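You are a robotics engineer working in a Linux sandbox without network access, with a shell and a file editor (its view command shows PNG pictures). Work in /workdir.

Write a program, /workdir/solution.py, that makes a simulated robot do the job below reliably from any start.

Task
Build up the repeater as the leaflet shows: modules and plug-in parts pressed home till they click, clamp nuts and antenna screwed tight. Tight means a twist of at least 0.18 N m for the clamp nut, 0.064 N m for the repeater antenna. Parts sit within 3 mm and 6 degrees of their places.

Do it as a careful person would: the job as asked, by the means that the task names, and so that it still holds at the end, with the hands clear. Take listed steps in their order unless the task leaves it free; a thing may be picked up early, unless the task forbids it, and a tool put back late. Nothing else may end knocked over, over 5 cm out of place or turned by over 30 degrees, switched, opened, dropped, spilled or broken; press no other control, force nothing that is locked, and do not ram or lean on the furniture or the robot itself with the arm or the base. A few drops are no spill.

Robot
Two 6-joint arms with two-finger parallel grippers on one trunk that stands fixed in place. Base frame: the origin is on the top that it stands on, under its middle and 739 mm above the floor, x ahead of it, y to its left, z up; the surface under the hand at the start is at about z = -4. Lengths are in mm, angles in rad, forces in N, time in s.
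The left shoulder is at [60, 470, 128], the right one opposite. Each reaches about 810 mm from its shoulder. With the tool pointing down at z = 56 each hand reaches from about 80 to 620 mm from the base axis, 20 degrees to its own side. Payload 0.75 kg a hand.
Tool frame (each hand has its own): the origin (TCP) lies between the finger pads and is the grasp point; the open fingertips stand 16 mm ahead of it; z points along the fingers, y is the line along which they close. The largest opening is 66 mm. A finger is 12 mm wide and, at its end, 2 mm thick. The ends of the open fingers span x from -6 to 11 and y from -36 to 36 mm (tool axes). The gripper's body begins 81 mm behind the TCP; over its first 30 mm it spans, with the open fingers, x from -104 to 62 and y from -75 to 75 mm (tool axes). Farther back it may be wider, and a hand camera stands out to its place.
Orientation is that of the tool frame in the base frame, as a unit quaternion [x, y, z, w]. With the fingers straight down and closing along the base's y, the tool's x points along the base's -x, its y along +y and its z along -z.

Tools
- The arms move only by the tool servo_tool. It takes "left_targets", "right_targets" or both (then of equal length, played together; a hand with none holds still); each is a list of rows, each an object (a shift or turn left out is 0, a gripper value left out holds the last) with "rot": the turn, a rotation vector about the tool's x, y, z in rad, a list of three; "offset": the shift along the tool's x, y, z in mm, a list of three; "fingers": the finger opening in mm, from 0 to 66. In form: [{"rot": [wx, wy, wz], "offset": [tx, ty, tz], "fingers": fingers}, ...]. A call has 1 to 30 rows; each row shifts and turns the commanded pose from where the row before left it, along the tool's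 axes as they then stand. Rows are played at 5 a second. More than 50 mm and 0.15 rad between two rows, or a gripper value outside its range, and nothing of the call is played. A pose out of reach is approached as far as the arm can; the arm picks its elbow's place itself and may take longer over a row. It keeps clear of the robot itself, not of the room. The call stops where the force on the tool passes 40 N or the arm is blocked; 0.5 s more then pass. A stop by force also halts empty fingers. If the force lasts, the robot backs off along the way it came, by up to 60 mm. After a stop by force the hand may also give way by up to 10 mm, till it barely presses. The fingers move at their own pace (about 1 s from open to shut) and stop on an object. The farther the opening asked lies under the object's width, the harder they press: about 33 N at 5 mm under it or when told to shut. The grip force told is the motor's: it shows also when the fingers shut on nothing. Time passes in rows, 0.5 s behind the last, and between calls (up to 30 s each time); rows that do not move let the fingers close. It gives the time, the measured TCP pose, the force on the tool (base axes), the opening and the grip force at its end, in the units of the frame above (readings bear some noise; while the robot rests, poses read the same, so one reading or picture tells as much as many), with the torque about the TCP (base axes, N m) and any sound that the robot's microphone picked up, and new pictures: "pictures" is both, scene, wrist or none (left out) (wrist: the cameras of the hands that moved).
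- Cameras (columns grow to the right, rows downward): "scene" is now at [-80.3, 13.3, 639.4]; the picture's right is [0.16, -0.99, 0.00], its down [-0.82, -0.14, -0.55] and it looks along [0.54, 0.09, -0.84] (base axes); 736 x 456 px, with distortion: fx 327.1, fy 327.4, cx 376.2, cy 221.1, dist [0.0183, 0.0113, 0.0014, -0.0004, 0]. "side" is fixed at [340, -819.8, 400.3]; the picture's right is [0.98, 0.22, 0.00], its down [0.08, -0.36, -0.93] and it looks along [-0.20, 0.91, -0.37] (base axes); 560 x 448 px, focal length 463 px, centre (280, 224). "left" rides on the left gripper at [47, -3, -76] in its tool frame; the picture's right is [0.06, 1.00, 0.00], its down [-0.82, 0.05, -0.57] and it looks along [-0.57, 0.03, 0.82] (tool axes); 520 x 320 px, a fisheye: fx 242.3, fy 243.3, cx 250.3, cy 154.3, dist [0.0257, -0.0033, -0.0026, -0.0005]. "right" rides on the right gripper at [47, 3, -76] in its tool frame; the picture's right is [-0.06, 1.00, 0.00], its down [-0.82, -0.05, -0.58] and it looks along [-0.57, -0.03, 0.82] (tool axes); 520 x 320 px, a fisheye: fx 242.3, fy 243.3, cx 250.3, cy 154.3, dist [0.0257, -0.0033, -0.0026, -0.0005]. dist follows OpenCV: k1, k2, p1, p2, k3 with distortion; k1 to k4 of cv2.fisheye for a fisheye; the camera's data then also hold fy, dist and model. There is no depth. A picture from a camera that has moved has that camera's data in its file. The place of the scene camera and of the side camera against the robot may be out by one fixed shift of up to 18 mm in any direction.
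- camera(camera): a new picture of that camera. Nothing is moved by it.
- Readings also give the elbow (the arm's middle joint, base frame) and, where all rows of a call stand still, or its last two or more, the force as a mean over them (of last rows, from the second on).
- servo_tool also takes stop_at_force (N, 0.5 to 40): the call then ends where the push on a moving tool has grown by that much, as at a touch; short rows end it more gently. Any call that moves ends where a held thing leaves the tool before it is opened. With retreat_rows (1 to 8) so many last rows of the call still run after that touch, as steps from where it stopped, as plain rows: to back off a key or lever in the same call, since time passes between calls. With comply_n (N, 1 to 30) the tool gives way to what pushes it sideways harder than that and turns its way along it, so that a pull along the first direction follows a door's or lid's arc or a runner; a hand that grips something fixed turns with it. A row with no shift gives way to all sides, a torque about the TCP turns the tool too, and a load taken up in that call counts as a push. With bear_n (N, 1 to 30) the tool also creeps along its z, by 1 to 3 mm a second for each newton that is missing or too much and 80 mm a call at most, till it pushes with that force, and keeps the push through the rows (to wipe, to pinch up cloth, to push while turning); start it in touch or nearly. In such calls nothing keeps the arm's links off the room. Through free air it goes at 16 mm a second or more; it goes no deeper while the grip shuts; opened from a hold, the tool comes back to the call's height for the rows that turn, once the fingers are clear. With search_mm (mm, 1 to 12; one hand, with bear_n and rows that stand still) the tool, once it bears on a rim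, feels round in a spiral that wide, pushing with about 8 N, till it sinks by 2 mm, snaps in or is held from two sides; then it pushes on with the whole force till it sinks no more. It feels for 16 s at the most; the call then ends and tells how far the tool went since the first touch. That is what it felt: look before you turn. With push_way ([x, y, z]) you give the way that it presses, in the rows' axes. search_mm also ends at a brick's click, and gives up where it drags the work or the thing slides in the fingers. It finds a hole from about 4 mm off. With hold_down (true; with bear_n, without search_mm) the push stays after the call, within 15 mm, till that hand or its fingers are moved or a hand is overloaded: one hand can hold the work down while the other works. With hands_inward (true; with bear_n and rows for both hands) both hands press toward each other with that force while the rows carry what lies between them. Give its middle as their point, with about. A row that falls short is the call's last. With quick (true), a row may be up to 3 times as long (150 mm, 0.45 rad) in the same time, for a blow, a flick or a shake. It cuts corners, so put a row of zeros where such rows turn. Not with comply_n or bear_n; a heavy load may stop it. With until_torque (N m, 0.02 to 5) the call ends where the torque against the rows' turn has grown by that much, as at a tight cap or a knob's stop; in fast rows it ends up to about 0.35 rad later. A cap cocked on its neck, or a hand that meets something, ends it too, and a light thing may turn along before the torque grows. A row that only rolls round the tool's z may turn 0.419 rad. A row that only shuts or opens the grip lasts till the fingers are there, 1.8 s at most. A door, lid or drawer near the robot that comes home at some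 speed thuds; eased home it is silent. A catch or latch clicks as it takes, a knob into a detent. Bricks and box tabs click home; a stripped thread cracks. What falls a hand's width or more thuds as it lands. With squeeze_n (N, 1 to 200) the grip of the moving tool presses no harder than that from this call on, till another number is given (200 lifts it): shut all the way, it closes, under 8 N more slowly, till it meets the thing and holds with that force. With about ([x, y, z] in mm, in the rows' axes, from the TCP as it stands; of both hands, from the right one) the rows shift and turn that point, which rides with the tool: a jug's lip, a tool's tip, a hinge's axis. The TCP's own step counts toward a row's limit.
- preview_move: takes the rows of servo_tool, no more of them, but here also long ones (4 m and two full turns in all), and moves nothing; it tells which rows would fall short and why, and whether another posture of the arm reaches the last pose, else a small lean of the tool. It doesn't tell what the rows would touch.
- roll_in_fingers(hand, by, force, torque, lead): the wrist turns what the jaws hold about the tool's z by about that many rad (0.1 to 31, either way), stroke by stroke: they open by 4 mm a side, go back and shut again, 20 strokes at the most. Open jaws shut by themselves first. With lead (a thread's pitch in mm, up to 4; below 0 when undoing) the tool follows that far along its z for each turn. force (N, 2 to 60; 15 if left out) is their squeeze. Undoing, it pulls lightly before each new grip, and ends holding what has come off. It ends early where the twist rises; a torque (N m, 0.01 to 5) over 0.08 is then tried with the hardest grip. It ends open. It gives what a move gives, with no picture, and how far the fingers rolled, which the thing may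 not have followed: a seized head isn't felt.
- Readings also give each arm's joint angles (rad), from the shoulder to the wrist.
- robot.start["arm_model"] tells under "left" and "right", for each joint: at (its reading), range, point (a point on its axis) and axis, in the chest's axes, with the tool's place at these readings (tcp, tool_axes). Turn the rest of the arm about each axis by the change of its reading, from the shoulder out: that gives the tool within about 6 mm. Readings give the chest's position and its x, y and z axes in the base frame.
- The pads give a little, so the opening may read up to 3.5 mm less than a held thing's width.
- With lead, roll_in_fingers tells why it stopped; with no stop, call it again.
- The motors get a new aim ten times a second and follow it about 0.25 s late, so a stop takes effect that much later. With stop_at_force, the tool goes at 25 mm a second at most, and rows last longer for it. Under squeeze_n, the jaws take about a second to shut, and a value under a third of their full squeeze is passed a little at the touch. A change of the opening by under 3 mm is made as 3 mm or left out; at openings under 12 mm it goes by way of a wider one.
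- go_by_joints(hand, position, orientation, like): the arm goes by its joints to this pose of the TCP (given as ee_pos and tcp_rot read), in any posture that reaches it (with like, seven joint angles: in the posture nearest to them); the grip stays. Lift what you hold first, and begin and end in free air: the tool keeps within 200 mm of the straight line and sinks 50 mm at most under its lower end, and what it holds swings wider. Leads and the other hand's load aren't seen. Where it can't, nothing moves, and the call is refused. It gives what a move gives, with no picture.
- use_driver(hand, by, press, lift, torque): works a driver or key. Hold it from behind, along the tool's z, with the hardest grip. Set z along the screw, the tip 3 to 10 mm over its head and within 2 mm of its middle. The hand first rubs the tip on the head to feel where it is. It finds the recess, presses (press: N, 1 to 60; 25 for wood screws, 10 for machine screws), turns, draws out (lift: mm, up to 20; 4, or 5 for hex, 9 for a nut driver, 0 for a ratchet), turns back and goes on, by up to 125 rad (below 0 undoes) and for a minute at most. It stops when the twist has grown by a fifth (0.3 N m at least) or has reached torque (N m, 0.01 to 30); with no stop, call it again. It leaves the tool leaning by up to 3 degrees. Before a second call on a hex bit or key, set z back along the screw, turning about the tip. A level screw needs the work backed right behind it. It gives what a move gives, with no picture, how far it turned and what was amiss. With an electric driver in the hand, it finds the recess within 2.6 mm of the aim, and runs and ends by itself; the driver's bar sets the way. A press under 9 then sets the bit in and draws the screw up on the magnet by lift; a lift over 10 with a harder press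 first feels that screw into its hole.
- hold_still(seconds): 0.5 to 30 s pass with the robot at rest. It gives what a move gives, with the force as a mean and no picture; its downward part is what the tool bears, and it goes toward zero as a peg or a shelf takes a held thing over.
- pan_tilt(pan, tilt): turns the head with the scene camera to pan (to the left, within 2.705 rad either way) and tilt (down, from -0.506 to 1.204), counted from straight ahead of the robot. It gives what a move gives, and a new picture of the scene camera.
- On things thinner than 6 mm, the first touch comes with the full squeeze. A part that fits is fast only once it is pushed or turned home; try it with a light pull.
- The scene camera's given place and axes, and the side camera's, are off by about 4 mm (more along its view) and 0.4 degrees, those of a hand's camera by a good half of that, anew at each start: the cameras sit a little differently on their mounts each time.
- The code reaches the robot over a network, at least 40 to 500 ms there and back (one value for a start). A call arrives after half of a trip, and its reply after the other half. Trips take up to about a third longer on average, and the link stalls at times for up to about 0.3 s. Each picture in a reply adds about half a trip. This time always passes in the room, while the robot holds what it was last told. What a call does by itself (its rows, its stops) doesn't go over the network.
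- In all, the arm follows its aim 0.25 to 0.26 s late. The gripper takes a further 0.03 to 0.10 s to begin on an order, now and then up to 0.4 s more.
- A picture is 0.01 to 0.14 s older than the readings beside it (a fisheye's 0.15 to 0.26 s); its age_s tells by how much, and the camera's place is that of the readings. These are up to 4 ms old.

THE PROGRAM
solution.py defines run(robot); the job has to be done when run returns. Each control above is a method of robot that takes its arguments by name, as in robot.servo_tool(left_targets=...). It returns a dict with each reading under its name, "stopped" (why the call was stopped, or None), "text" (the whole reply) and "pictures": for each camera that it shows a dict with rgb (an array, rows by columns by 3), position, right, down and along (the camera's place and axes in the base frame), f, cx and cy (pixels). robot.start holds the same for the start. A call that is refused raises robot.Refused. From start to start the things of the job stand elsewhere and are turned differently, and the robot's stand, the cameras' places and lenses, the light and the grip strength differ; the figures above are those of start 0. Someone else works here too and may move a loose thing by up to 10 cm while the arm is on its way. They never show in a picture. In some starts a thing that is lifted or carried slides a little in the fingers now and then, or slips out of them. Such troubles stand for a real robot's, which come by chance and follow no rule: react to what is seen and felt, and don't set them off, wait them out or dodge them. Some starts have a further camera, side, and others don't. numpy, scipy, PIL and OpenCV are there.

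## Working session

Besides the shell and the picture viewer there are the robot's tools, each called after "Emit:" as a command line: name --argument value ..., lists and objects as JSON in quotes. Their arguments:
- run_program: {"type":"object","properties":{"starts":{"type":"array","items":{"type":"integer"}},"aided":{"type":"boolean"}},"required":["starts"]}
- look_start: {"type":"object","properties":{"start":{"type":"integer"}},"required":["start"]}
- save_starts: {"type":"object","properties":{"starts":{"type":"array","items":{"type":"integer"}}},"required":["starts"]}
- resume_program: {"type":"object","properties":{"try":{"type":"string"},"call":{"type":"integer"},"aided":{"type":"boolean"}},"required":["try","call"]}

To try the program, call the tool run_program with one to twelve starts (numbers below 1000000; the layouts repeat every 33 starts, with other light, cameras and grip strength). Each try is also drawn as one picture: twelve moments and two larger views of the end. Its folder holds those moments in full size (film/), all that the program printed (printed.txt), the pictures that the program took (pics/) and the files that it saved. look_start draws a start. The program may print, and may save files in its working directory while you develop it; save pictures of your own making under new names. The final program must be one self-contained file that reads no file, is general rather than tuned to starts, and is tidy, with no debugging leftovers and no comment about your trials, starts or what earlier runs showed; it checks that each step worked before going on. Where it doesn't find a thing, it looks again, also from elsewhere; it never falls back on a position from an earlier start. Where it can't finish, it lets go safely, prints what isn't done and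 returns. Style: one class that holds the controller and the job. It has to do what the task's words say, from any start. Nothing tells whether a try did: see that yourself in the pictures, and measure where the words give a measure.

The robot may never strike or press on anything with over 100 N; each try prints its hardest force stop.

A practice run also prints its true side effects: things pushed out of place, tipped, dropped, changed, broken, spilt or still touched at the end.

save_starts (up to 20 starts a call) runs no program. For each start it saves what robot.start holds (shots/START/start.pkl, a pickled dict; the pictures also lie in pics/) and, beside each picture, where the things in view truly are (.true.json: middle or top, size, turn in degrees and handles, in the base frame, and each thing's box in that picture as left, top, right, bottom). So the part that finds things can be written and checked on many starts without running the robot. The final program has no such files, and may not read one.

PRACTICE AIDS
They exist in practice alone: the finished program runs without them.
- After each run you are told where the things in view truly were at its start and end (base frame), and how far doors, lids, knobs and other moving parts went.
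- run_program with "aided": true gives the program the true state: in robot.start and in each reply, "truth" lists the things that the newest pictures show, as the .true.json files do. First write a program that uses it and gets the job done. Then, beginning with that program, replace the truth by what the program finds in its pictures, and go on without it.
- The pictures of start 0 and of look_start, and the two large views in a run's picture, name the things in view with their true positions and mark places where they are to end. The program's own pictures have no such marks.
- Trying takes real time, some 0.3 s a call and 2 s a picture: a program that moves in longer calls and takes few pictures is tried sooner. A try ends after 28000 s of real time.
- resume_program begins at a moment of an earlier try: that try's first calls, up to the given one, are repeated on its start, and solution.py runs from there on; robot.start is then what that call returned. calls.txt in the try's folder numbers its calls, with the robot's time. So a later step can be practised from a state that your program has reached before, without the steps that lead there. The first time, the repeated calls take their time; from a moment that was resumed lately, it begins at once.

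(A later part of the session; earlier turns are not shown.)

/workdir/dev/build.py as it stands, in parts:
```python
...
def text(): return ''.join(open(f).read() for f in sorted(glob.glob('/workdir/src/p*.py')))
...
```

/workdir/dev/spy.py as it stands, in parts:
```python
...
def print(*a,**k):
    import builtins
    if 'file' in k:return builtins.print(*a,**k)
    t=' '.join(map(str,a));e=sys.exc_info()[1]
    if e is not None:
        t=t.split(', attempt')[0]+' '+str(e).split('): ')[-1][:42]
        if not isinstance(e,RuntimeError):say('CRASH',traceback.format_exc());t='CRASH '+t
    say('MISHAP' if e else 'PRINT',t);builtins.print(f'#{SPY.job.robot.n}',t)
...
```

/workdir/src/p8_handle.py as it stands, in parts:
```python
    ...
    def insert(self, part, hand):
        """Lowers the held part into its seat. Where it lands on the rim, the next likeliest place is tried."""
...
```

```bash
cd /workdir && ls runs | tail -15 && wc -l src/*.py && cat dev/x1.py && cat dev/build.py
```

```text
022_start223
023_start202
024_start202
025_start202
026_start202
027_start210
028_start231
028_start233
028_start235
028_start244
028_start245
028_start246
028_start247
028_start248
028_start256
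    15 src/p0_head.py
    84 src/p1_geometry.py
   126 src/p2_arm.py
   367 src/p3_vision.py
    60 src/p4_things.py
   166 src/p5_kit.py
   248 src/p5b_find.py
   344 src/p6_class.py
   153 src/p6b_search.py
   123 src/p7_plan.py
   298 src/p8_handle.py
   103 src/p9_job.py
  2087 total
RESUME=None
# build.py [tail.py]: writes solution.py = src/* (+ a dev tail)
import glob,sys
def text(): return ''.join(open(f).read() for f in sorted(glob.glob('/workdir/src/p*.py')))
if __name__=='__main__':
    t=text()
    for f in sys.argv[1:]: t+='\n\n'+open(f).read()
    compile(t,'solution.py','exec');open('/workdir/solution.py','w').write(t);print(len(t.split('\n')),'lines')
```

```bash
cd /workdir && cat > dev/lint.py <<'EOF'
# crude checks: undefined globals, unused top-level names / methods, unknown self attributes, call arity
import ast,builtins,sys,symtable,re
sys.path.insert(0,'/workdir/dev')
from build import text
t=text();tree=ast.parse(t)
top=set()
for n in tree.body:
    if isinstance(n,(ast.FunctionDef,ast.ClassDef)): top.add(n.name)
    elif isinstance(n,(ast.Import,ast.ImportFrom)):
        for a in n.names: top.add((a.asname or a.name).split('.')[0])
    else:
        for m in ast.walk(n):
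            if isinstance(m,ast.Name) and isinstance(m.ctx,ast.Store): top.add(m.id)
def walk(s):
    for y in s.get_symbols():
        if y.is_global() and y.is_referenced() and y.get_name() not in top and not hasattr(builtins,y.get_name()): print('undefined',y.get_name(),'in',s.get_name())
        if s.get_type()=='function' and y.is_local() and not y.is_referenced() and y.get_name()!='_' and not y.get_name().startswith('.'):
            def used(c): return any((z.get_name()==y.get_name() and z.is_free()) for z in c.get_symbols()) or any(used(d) for d in c.get_children())
            if not any(used(c) for c in s.get_children()): print('unused local',y.get_name(),'in',s.get_name())
    for c in s.get_children(): walk(c)
walk(symtable.symtable(t,'s','exec'))
loads=[m.id for m in ast.walk(tree) if isinstance(m,ast.Name) and isinstance(m.ctx,ast.Load)]
for n in sorted(top):
    if n not in loads: print('unused top',n)
attrs=[m.attr for m in ast.walk(tree) if isinstance(m,ast.Attribute) and isinstance(m.ctx,ast.Load)]
fs={n.name:n for n in tree.body if isinstance(n,ast.FunctionDef)}
ms={}
for c in tree.body:
    if isinstance(c,ast.ClassDef):
        ms={n.name:n for n in c.body if isinstance(n,ast.FunctionDef)}
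        st={m.attr for m in ast.walk(c) if isinstance(m,ast.Attribute) and isinstance(m.ctx,ast.Store) and isinstance(m.value,ast.Name) and m.value.id=='self'}
        for m in ast.walk(c):
            if isinstance(m,ast.Attribute) and isinstance(m.value,ast.Name) and m.value.id=='self' and m.attr not in ms and m.attr not in st: print('unknown self.',m.attr,m.lineno)
        for k in list(ms)+sorted(st):
            if k not in attrs and k!='__init__': print('unused member',k)
def arity(call,f,skip):
    if any(isinstance(a,ast.Starred) for a in call.args) or any(k.arg is None for k in call.keywords): return
    names=[a.arg for a in f.args.args][skip:];need=names[:len(names)-len(f.args.defaults)]
    given=names[:len(call.args)]+[k.arg for k in call.keywords]
    if len(call.args)>len(names) and not f.args.vararg: print('too many',f.name,call.lineno)
    for n in need:
        if n not in given: print('missing',n,f.name,call.lineno)
    for k in call.keywords:
        if k.arg not in names+[a.arg for a in f.args.kwonlyargs] and not f.args.kwarg: print('bad kw',k.arg,f.name,call.lineno)
    if len(set(given))<len(given): print('dup',f.name,call.lineno)
for m in ast.walk(tree):
    if isinstance(m,ast.Call):
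        if isinstance(m.func,ast.Name) and m.func.id in fs: arity(m,fs[m.func.id],0)
        if isinstance(m.func,ast.Attribute) and isinstance(m.func.value,ast.Name) and m.func.value.id=='self' and m.func.attr in ms:
            f=ms[m.func.attr];arity(m,f,0 if any(getattr(d,'id','')=='staticmethod' for d in f.decorator_list) else 1)
print('longest line',max(len(l) for l in t.split('\n')))
EOF
python dev/lint.py; python dev/build.py dev/spy.py dev/x1.py; df -h /workdir | tail -1
```

```text
unused local width in finger_corners
unused local low in finger_corners
unused local high in finger_corners
unused local inner in finger_corners
unused local outer in finger_corners
unused local side in finger_corners
unused local paint in mark
unused local normal in mark
unused local middle in oblong
unused local width in oblong
unused local height in oblong
unused local across in oblong
unused local up in oblong
unused local x in rod
unused local y in rod
unused local base in fit
unused local corners in part_of
unused local thickness in on_faces
unused local z in on_faces
unused local width in on_faces
unused local height in on_faces
unused local paint in on_faces
unused local pose in lambda
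unused local spread in best_of
unused local pivot in propped
unused local pivot in recognise
unused local without in bodies
unused local without in hiders
unused local free in route
unused local part in supports
unused local others in search
unused local views in inspect
unused local point in locate
unused local rests in stops_for
unused local spread in find_seat
unused top on_level
unused top run
longest line 133
2207 lines
/dev/vda        252G  9.5G   72G  12% /
```

Emit:
run_program --starts '[281,249,250,251,252,253,254,255,289]' --aided true

```text
start 281: the program ran to its end; ended at 1910 s after 774 calls; force stops 0; side effects: none; picture: runs/029_start281/film.png
truly, at the start (base frame, mm): clamp bar middle [221.0, 80.0, 16.0], turned -89.0 degrees; power module middle [333.0, 372.0, 15.0], turned 97.0 degrees; receiver module middle [126.0, 181.0, 15.0], turned -159.0 degrees; control module middle [261.0, 275.0, 15.0], turned -93.0 degrees; transmitter module middle [482.0, 388.0, 15.0], turned 94.0 degrees; orange link plug middle [455.0, 48.0, 5.0], turned -63.0 degrees; white link plug middle [646.0, -219.0, 5.0], turned 30.0 degrees; black link plug middle [157.0, -374.0, 5.0], turned 154.0 degrees; purple channel crystal middle [494.0, -249.0, 5.0], turned -109.0 degrees; teal channel crystal middle [555.0, -300.0, 5.0], turned -123.0 degrees; pink channel crystal middle [210.0, -265.0, 5.0], turned -43.0 degrees; brown channel crystal middle [92.0, -70.0, 5.0], turned -172.0 degrees; blade fuse middle [163.0, -8.0, 4.0], turned -8.0 degrees; blade fuse middle [488.0, -172.0, 4.0], turned 84.0 degrees; plan key middle [252.0, -316.0, 30.0], turned -92.0 degrees; squelch knob middle [147.0, -153.0, 8.0], turned -174.0 degrees
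truly, at the end (base frame, mm): clamp bar middle [384.0, 70.0, 76.0], turned -93.0 degrees; power module middle [342.0, 149.0, 41.0], turned -92.0 degrees; receiver module middle [339.0, 97.0, 41.0], turned -92.0 degrees; control module middle [337.0, 45.0, 46.0], turned -92.0 degrees; transmitter module middle [335.0, -7.0, 41.0], turned -92.0 degrees; orange link plug middle [293.0, 125.0, 77.0], turned 88.0 degrees; white link plug middle [290.0, 73.0, 77.0], turned 87.0 degrees; black link plug middle [288.0, 21.0, 77.0], turned 88.0 degrees; purple channel crystal middle [323.0, 98.0, 79.0], turned 88.0 degrees; teal channel crystal middle [353.0, 97.0, 79.0], turned 89.0 degrees; pink channel crystal middle [319.0, -6.0, 80.0], turned 88.0 degrees; brown channel crystal middle [349.0, -7.0, 80.0], turned 87.0 degrees; blade fuse middle [326.0, 149.0, 78.0], turned 88.0 degrees; blade fuse middle [356.0, 148.0, 78.0], turned 88.0 degrees; plan key middle [321.0, 46.0, 84.0], turned 88.0 degrees; squelch knob middle [351.0, 45.0, 80.0], turned -178.0 degrees
#774 The repeater is built up.

start 249: the program ran to its end; ended at 2207 s after 953 calls; force stops 0; side effects: none; picture: runs/029_start249/film.png
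truly, at the start (base frame, mm): clamp bar middle [164.0, 91.0, 13.0], turned -72.0 degrees; power module middle [290.0, 498.0, 12.0], turned 35.0 degrees; receiver module middle [391.0, 308.0, 12.0], turned -78.0 degrees; control module middle [483.0, 438.0, 12.0], turned -161.0 degrees; transmitter module middle [195.0, 298.0, 12.0], turned -96.0 degrees; orange link plug middle [471.0, -50.0, 2.0], turned -63.0 degrees; white link plug middle [129.0, -154.0, 2.0], turned 135.0 degrees; black link plug middle [582.0, -272.0, 2.0], turned -53.0 degrees; purple channel crystal middle [73.0, -227.0, 1.0], turned 174.0 degrees; teal channel crystal middle [508.0, -247.0, 1.0], turned 27.0 degrees; pink channel crystal middle [97.0, -275.0, 1.0], turned -109.0 degrees; brown channel crystal middle [459.0, -363.0, 1.0], turned -104.0 degrees; blade fuse middle [538.0, -336.0, 0.0], turned 36.0 degrees; blade fuse middle [198.0, -257.0, 0.0], turned -117.0 degrees; plan key middle [272.0, -301.0, 27.0], turned -90.0 degrees; squelch knob middle [391.0, -275.0, 23.0], turned 32.0 degrees
truly, at the end (base frame, mm): clamp bar middle [385.0, 90.0, 73.0], turned -90.0 degrees; power module middle [339.0, 168.0, 38.0], turned -90.0 degrees; receiver module middle [339.0, 116.0, 38.0], turned -90.0 degrees; control module middle [339.0, 64.0, 43.0], turned -90.0 degrees; transmitter module middle [340.0, 12.0, 38.0], turned -90.0 degrees; orange link plug middle [291.0, 142.0, 73.0], turned 90.0 degrees; white link plug middle [291.0, 90.0, 73.0], turned 90.0 degrees; black link plug middle [292.0, 38.0, 73.0], turned 91.0 degrees; purple channel crystal middle [323.0, 116.0, 76.0], turned 90.0 degrees; teal channel crystal middle [353.0, 116.0, 76.0], turned 90.0 degrees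; pink channel crystal middle [324.0, 12.0, 76.0], turned 90.0 degrees; brown channel crystal middle [354.0, 12.0, 76.0], turned -89.0 degrees; blade fuse middle [353.0, 168.0, 74.0], turned 90.0 degrees; blade fuse middle [323.0, 168.0, 74.0], turned -90.0 degrees; plan key middle [324.0, 64.0, 81.0], turned 90.0 degrees; squelch knob middle [354.0, 64.0, 77.0], turned 104.0 degrees
#114 power module it does not go in
#269 receiver module it does not go in
#800 brown crystal the held thing left the tool; the commande
#953 The repeater is built up.

start 250: the program ran to its end; ended at 2347 s after 1010 calls; force stops 0; side effects: none; picture: runs/029_start250/film.png
truly, at the start (base frame, mm): clamp bar middle [207.0, 140.0, 15.0], turned -91.0 degrees; power module middle [421.0, 500.0, 14.0], turned -5.0 degrees; receiver module middle [377.0, 404.0, 28.0], turned -94.0 degrees; control module middle [285.0, 567.0, 14.0], turned -177.0 degrees; transmitter module middle [84.0, 283.0, 14.0], turned 88.0 degrees; orange link plug middle [63.0, -134.0, 4.0], turned 131.0 degrees; white link plug middle [578.0, -204.0, 4.0], turned 75.0 degrees; black link plug middle [125.0, -60.0, 4.0], turned 54.0 degrees; purple channel crystal middle [159.0, -161.0, 3.0], turned -155.0 degrees; teal channel crystal middle [182.0, -98.0, 3.0], turned 16.0 degrees; pink channel crystal middle [195.0, -26.0, 3.0], turned -24.0 degrees; brown channel crystal middle [443.0, 42.0, 3.0], turned -73.0 degrees; blade fuse middle [479.0, -289.0, 2.0], turned -123.0 degrees; blade fuse middle [487.0, -157.0, 2.0], turned -21.0 degrees; plan key middle [249.0, -227.0, 29.0], turned -91.0 degrees; squelch knob middle [406.0, -277.0, 7.0], turned -108.0 degrees
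truly, at the end (base frame, mm): clamp bar middle [373.0, 161.0, 75.0], turned -91.0 degrees; power module middle [329.0, 240.0, 40.0], turned -91.0 degrees; receiver module middle [328.0, 188.0, 40.0], turned -91.0 degrees; control module middle [327.0, 136.0, 45.0], turned -91.0 degrees; transmitter module middle [326.0, 84.0, 40.0], turned -91.0 degrees; orange link plug middle [281.0, 215.0, 75.0], turned 88.0 degrees; white link plug middle [280.0, 163.0, 75.0], turned 88.0 degrees; black link plug middle [279.0, 111.0, 75.0], turned 88.0 degrees; purple channel crystal middle [312.0, 188.0, 78.0], turned 90.0 degrees; teal channel crystal middle [342.0, 187.0, 78.0], turned 88.0 degrees; pink channel crystal middle [310.0, 84.0, 78.0], turned 89.0 degrees; brown channel crystal middle [340.0, 84.0, 78.0], turned 88.0 degrees; blade fuse middle [344.0, 239.0, 77.0], turned 89.0 degrees; blade fuse middle [314.0, 240.0, 76.0], turned -91.0 degrees; plan key middle [311.0, 136.0, 83.0], turned -91.0 degrees; squelch knob middle [341.0, 136.0, 79.0], turned 160.0 degrees
#732 plan key it does not go in
#818 plan key it does not go in
#882 plan key no grasp leads to its place
#1010 The repeater is built up.

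start 251: the program ran to its end; ended at 2496 s after 949 calls; force stops 0; side effects: none; picture: runs/029_start251/film.png
truly, at the start (base frame, mm): clamp bar middle [249.0, 22.0, 13.0], turned -82.0 degrees; power module middle [425.0, 436.0, 12.0], turned -149.0 degrees; receiver module middle [227.0, 284.0, 12.0], turned -145.0 degrees; control module middle [234.0, 520.0, 12.0], turned -155.0 degrees; transmitter module middle [470.0, 286.0, 12.0], turned 0.0 degrees; orange link plug middle [411.0, -376.0, 2.0], turned 11.0 degrees; white link plug middle [563.0, -385.0, 2.0], turned 103.0 degrees; black link plug middle [605.0, -204.0, 2.0], turned 31.0 degrees; purple channel crystal middle [504.0, -77.0, 2.0], turned 54.0 degrees; teal channel crystal middle [195.0, 38.0, 2.0], turned -150.0 degrees; pink channel crystal middle [268.0, -202.0, 2.0], turned -142.0 degrees; brown channel crystal middle [483.0, 65.0, 2.0], turned -20.0 degrees; blade fuse middle [255.0, -289.0, 1.0], turned 4.0 degrees; blade fuse middle [540.0, -191.0, 1.0], turned -90.0 degrees; plan key middle [343.0, -320.0, 27.0], turned -84.0 degrees; squelch knob middle [262.0, -120.0, 5.0], turned 150.0 degrees
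truly, at the end (base frame, mm): clamp bar middle [417.0, 80.0, 73.0], turned -84.0 degrees; power module middle [364.0, 152.0, 38.0], turned -84.0 degrees; receiver module middle [370.0, 101.0, 38.0], turned -84.0 degrees; control module middle [375.0, 49.0, 43.0], turned -84.0 degrees; transmitter module middle [381.0, -3.0, 38.0], turned -84.0 degrees; orange link plug middle [319.0, 121.0, 73.0], turned 96.0 degrees; white link plug middle [325.0, 70.0, 74.0], turned 97.0 degrees; black link plug middle [330.0, 18.0, 74.0], turned 97.0 degrees; purple channel crystal middle [354.0, 99.0, 76.0], turned 95.0 degrees; teal channel crystal middle [384.0, 102.0, 76.0], turned 96.0 degrees; pink channel crystal middle [365.0, -4.0, 77.0], turned 96.0 degrees; brown channel crystal middle [395.0, -1.0, 77.0], turned 96.0 degrees; blade fuse middle [348.0, 150.0, 74.0], turned 97.0 degrees; blade fuse middle [378.0, 154.0, 75.0], turned 97.0 degrees; plan key middle [360.0, 48.0, 82.0], turned -83.0 degrees; squelch knob middle [389.0, 51.0, 77.0], turned -128.0 degrees
#145 transmitter module the held thing left the tool; the commande
#833 antenna it does not go in
#857 antenna it does not stand in its seat
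#902 antenna the fingers did not close on it
#910 antenna the fingers did not close on it
#918 antenna the fingers did not close on it
#928 antenna the fingers did not close on it
#936 antenna the fingers did not close on it
#944 antenna the fingers did not close on it
#949 Not done: antenna.

start 252: the program ran to its end; ended at 2270 s after 848 calls; force stops 0; side effects: none; picture: runs/029_start252/film.png
truly, at the start (base frame, mm): clamp bar middle [244.0, -12.0, 12.0], turned -87.0 degrees; power module middle [445.0, 236.0, 11.0], turned 0.0 degrees; receiver module middle [293.0, 319.0, 11.0], turned -54.0 degrees; control module middle [238.0, 485.0, 11.0], turned -162.0 degrees; transmitter module middle [237.0, 191.0, 11.0], turned -97.0 degrees; orange link plug middle [102.0, -181.0, 1.0], turned 174.0 degrees; white link plug middle [149.0, -322.0, 1.0], turned -21.0 degrees; black link plug middle [165.0, 50.0, 1.0], turned -16.0 degrees; purple channel crystal middle [157.0, -129.0, 1.0], turned -162.0 degrees; teal channel crystal middle [531.0, -302.0, 1.0], turned -180.0 degrees; pink channel crystal middle [550.0, -348.0, 1.0], turned 116.0 degrees; brown channel crystal middle [476.0, -74.0, 1.0], turned -75.0 degrees; blade fuse middle [460.0, 69.0, 0.0], turned 144.0 degrees; blade fuse middle [281.0, -478.0, 0.0], turned -9.0 degrees; plan key middle [307.0, -389.0, 26.0], turned -86.0 degrees; squelch knob middle [214.0, -164.0, 4.0], turned 77.0 degrees
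truly, at the end (base frame, mm): clamp bar middle [397.0, 7.0, 72.0], turned -86.0 degrees; power module middle [347.0, 83.0, 37.0], turned -86.0 degrees; receiver module middle [351.0, 31.0, 37.0], turned -86.0 degrees; control module middle [354.0, -21.0, 42.0], turned -86.0 degrees; transmitter module middle [357.0, -73.0, 37.0], turned -86.0 degrees; orange link plug middle [301.0, 54.0, 73.0], turned 94.0 degrees; white link plug middle [304.0, 2.0, 73.0], turned 94.0 degrees; black link plug middle [308.0, -50.0, 73.0], turned 94.0 degrees; purple channel crystal middle [335.0, 30.0, 75.0], turned 94.0 degrees; teal channel crystal middle [365.0, 32.0, 75.0], turned 94.0 degrees; pink channel crystal middle [341.0, -74.0, 76.0], turned 94.0 degrees; brown channel crystal middle [371.0, -72.0, 76.0], turned 94.0 degrees; blade fuse middle [361.0, 83.0, 73.0], turned 94.0 degrees; blade fuse middle [331.0, 81.0, 74.0], turned 94.0 degrees; plan key middle [338.0, -22.0, 80.0], turned -86.0 degrees; squelch knob middle [368.0, -20.0, 76.0], turned -15.0 degrees
#848 The repeater is built up.

start 253: the program ran to its end; ended at 2344 s after 964 calls; force stops 0; side effects: none; picture: runs/029_start253/film.png
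truly, at the start (base frame, mm): clamp bar middle [258.0, -7.0, 7.0], turned -89.0 degrees; power module middle [414.0, 310.0, 6.0], turned -133.0 degrees; receiver module middle [287.0, 205.0, 6.0], turned 109.0 degrees; control module middle [484.0, 467.0, 6.0], turned 61.0 degrees; transmitter module middle [215.0, 347.0, 6.0], turned 154.0 degrees; orange link plug middle [205.0, -432.0, -4.0], turned -79.0 degrees; white link plug middle [195.0, -108.0, -4.0], turned 22.0 degrees; black link plug middle [212.0, -252.0, -4.0], turned 162.0 degrees; purple channel crystal middle [70.0, -285.0, -4.0], turned 45.0 degrees; teal channel crystal middle [159.0, 105.0, -4.0], turned -161.0 degrees; pink channel crystal middle [563.0, -244.0, -4.0], turned 125.0 degrees; brown channel crystal middle [493.0, -115.0, -4.0], turned -156.0 degrees; blade fuse middle [557.0, -420.0, -5.0], turned -48.0 degrees; blade fuse middle [520.0, -335.0, -5.0], turned -67.0 degrees; plan key middle [299.0, -381.0, 21.0], turned -91.0 degrees; squelch knob middle [389.0, -177.0, 17.0], turned 97.0 degrees
truly, at the end (base frame, mm): clamp bar middle [419.0, 8.0, 67.0], turned 89.0 degrees; power module middle [375.0, 86.0, 32.0], turned -91.0 degrees; receiver module middle [374.0, 34.0, 32.0], turned -91.0 degrees; control module middle [373.0, -18.0, 37.0], turned -91.0 degrees; transmitter module middle [373.0, -70.0, 32.0], turned -91.0 degrees; orange link plug middle [327.0, 61.0, 67.0], turned 88.0 degrees; white link plug middle [326.0, 9.0, 67.0], turned 90.0 degrees; black link plug middle [325.0, -43.0, 67.0], turned 90.0 degrees; purple channel crystal middle [358.0, 34.0, 70.0], turned 89.0 degrees; teal channel crystal middle [388.0, 34.0, 70.0], turned 89.0 degrees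; pink channel crystal middle [357.0, -70.0, 70.0], turned 88.0 degrees; brown channel crystal middle [387.0, -70.0, 70.0], turned 89.0 degrees; blade fuse middle [359.0, 87.0, 68.0], turned 89.0 degrees; blade fuse middle [389.0, 86.0, 69.0], turned 89.0 degrees; plan key middle [357.0, -18.0, 75.0], turned 89.0 degrees; squelch knob middle [387.0, -18.0, 71.0], turned -115.0 degrees
#231 transmitter module it does not go in
#319 transmitter module it does not go in
#964 The repeater is built up.

start 254: the program ran to its end; ended at 2180 s after 748 calls; force stops 0; side effects: none; picture: runs/029_start254/film.png
truly, at the start (base frame, mm): clamp bar middle [222.0, 164.0, 12.0], turned -81.0 degrees; power module middle [595.0, 421.0, 11.0], turned -126.0 degrees; receiver module middle [262.0, 534.0, 11.0], turned 80.0 degrees; control module middle [117.0, 270.0, 11.0], turned 180.0 degrees; transmitter module middle [441.0, 335.0, 11.0], turned 166.0 degrees; orange link plug middle [45.0, -128.0, 1.0], turned 17.0 degrees; white link plug middle [178.0, -193.0, 1.0], turned 49.0 degrees; black link plug middle [119.0, 50.0, 1.0], turned 9.0 degrees; purple channel crystal middle [520.0, -364.0, 0.0], turned -9.0 degrees; teal channel crystal middle [112.0, -259.0, 0.0], turned 179.0 degrees; pink channel crystal middle [359.0, -70.0, 0.0], turned -4.0 degrees; brown channel crystal middle [610.0, -209.0, 0.0], turned -156.0 degrees; blade fuse middle [215.0, -59.0, -1.0], turned -4.0 degrees; blade fuse middle [190.0, -385.0, -1.0], turned -146.0 degrees; plan key middle [258.0, -300.0, 26.0], turned -93.0 degrees; squelch knob middle [474.0, -382.0, 4.0], turned -50.0 degrees
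truly, at the end (base frame, mm): clamp bar middle [392.0, 84.0, 71.0], turned -93.0 degrees; power module middle [351.0, 164.0, 36.0], turned -93.0 degrees; receiver module middle [349.0, 112.0, 36.0], turned -93.0 degrees; control module middle [346.0, 60.0, 41.0], turned -93.0 degrees; transmitter module middle [343.0, 8.0, 37.0], turned -93.0 degrees; orange link plug middle [302.0, 140.0, 72.0], turned 86.0 degrees; white link plug middle [299.0, 88.0, 72.0], turned 88.0 degrees; black link plug middle [297.0, 36.0, 72.0], turned 87.0 degrees; purple channel crystal middle [333.0, 113.0, 75.0], turned 87.0 degrees; teal channel crystal middle [363.0, 111.0, 74.0], turned 87.0 degrees; pink channel crystal middle [328.0, 9.0, 75.0], turned 88.0 degrees; brown channel crystal middle [357.0, 7.0, 75.0], turned 87.0 degrees; blade fuse middle [365.0, 163.0, 72.0], turned 87.0 degrees; blade fuse middle [335.0, 164.0, 72.0], turned 88.0 degrees; plan key middle [330.0, 61.0, 79.0], turned -93.0 degrees; squelch knob middle [360.0, 59.0, 76.0], turned -152.0 degrees
#748 The repeater is built up.

start 255: the program ran to its end; ended at 1643 s after 462 calls; force stops 0; side effects: none; picture: runs/029_start255/film.png
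truly, at the start (base frame, mm): clamp bar middle [252.0, 185.0, 17.0], turned -93.0 degrees; power module middle [455.0, 568.0, 16.0], turned 14.0 degrees; receiver module middle [431.0, 425.0, 16.0], turned -54.0 degrees; control module middle [323.0, 597.0, 16.0], turned -3.0 degrees; transmitter module middle [284.0, 458.0, 16.0], turned 96.0 degrees; orange link plug middle [138.0, -41.0, 6.0], turned 128.0 degrees; white link plug middle [469.0, 30.0, 6.0], turned -14.0 degrees; black link plug middle [503.0, -60.0, 6.0], turned -3.0 degrees; purple channel crystal middle [117.0, -226.0, 5.0], turned -90.0 degrees; teal channel crystal middle [483.0, 121.0, 5.0], turned 128.0 degrees; pink channel crystal middle [239.0, -87.0, 5.0], turned 173.0 degrees; brown channel crystal middle [176.0, 68.0, 5.0], turned -176.0 degrees; blade fuse middle [206.0, -200.0, 4.0], turned 135.0 degrees; blade fuse middle [502.0, -223.0, 4.0], turned -1.0 degrees; plan key middle [275.0, -191.0, 31.0], turned -94.0 degrees; squelch knob middle [526.0, -149.0, 9.0], turned -157.0 degrees
truly, at the end (base frame, mm): clamp bar middle [399.0, 209.0, 77.0], turned 97.0 degrees; power module middle [344.0, 281.0, 41.0], turned -84.0 degrees; receiver module middle [350.0, 229.0, 42.0], turned -83.0 degrees; control module middle [356.0, 178.0, 47.0], turned -83.0 degrees; transmitter module middle [362.0, 126.0, 42.0], turned -84.0 degrees; orange link plug middle [138.0, -41.0, 6.0], turned 128.0 degrees; white link plug middle [469.0, 30.0, 6.0], turned -14.0 degrees; black link plug middle [503.0, -60.0, 6.0], turned -3.0 degrees; purple channel crystal middle [117.0, -226.0, 5.0], turned -90.0 degrees; teal channel crystal middle [483.0, 121.0, 5.0], turned 128.0 degrees;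 pink channel crystal middle [239.0, -87.0, 5.0], turned 173.0 degrees; brown channel crystal middle [176.0, 68.0, 5.0], turned -176.0 degrees; blade fuse middle [206.0, -200.0, 4.0], turned 135.0 degrees; blade fuse middle [502.0, -223.0, 4.0], turned -1.0 degrees; plan key middle [275.0, -191.0, 31.0], turned -94.0 degrees; squelch knob middle [526.0, -149.0, 9.0], turned -157.0 degrees
#345 right clamp nut it is not seen
#369 right clamp nut the held thing left the tool; the commande
#412 right clamp nut the held thing left the tool; the commande
#423 right clamp nut the held thing left the tool; the commande
#432 right clamp nut the held thing left the tool; the commande
#441 right clamp nut the held thing left the tool; the commande
#450 right clamp nut the held thing left the tool; the commande
#459 right clamp nut the held thing left the tool; the commande
#462 Not done: right clamp nut, orange link, white link, black link, rear fuse, front fuse, teal crystal, purple crystal, brown crystal, pink crystal, squelch knob, plan key, antenna.

start 289: the program ran to its end; ended at 2002 s after 744 calls; force stops 0; side effects: none; picture: runs/029_start289/film.png
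truly, at the start (base frame, mm): clamp bar middle [250.0, 100.0, 15.0], turned -93.0 degrees; power module middle [633.0, 358.0, 14.0], turned 79.0 degrees; receiver module middle [433.0, 283.0, 28.0], turned -81.0 degrees; control module middle [388.0, 418.0, 14.0], turned -167.0 degrees; transmitter module middle [268.0, 301.0, 14.0], turned 103.0 degrees; orange link plug middle [534.0, -235.0, 4.0], turned -162.0 degrees; white link plug middle [93.0, 14.0, 4.0], turned -40.0 degrees; black link plug middle [170.0, 99.0, 4.0], turned 138.0 degrees; purple channel crystal middle [346.0, -95.0, 12.0], turned -7.0 degrees; teal channel crystal middle [346.0, -82.0, 3.0], turned 175.0 degrees; pink channel crystal middle [550.0, -357.0, 3.0], turned -5.0 degrees; brown channel crystal middle [483.0, -51.0, 3.0], turned -9.0 degrees; blade fuse middle [160.0, -47.0, 2.0], turned 148.0 degrees; blade fuse middle [492.0, 22.0, 2.0], turned 17.0 degrees; plan key middle [268.0, -314.0, 29.0], turned -96.0 degrees; squelch knob middle [487.0, -315.0, 7.0], turned -141.0 degrees
truly, at the end (base frame, mm): clamp bar middle [424.0, 63.0, 74.0], turned -96.0 degrees; power module middle [387.0, 145.0, 40.0], turned -96.0 degrees; receiver module middle [381.0, 93.0, 40.0], turned -96.0 degrees; control module middle [376.0, 41.0, 45.0], turned -96.0 degrees; transmitter module middle [370.0, -10.0, 40.0], turned -96.0 degrees; orange link plug middle [336.0, 124.0, 75.0], turned 84.0 degrees; white link plug middle [331.0, 72.0, 75.0], turned 84.0 degrees; black link plug middle [325.0, 20.0, 75.0], turned 84.0 degrees; purple channel crystal middle [365.0, 95.0, 78.0], turned -96.0 degrees; teal channel crystal middle [395.0, 92.0, 78.0], turned 83.0 degrees; pink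 channel crystal middle [355.0, -9.0, 78.0], turned 85.0 degrees; brown channel crystal middle [384.0, -12.0, 78.0], turned 84.0 degrees; blade fuse middle [371.0, 146.0, 76.0], turned 84.0 degrees; blade fuse middle [401.0, 144.0, 76.0], turned 84.0 degrees; plan key middle [360.0, 44.0, 83.0], turned -97.0 degrees; squelch knob middle [390.0, 40.0, 79.0], turned 132.0 degrees
#744 The repeater is built up.
```

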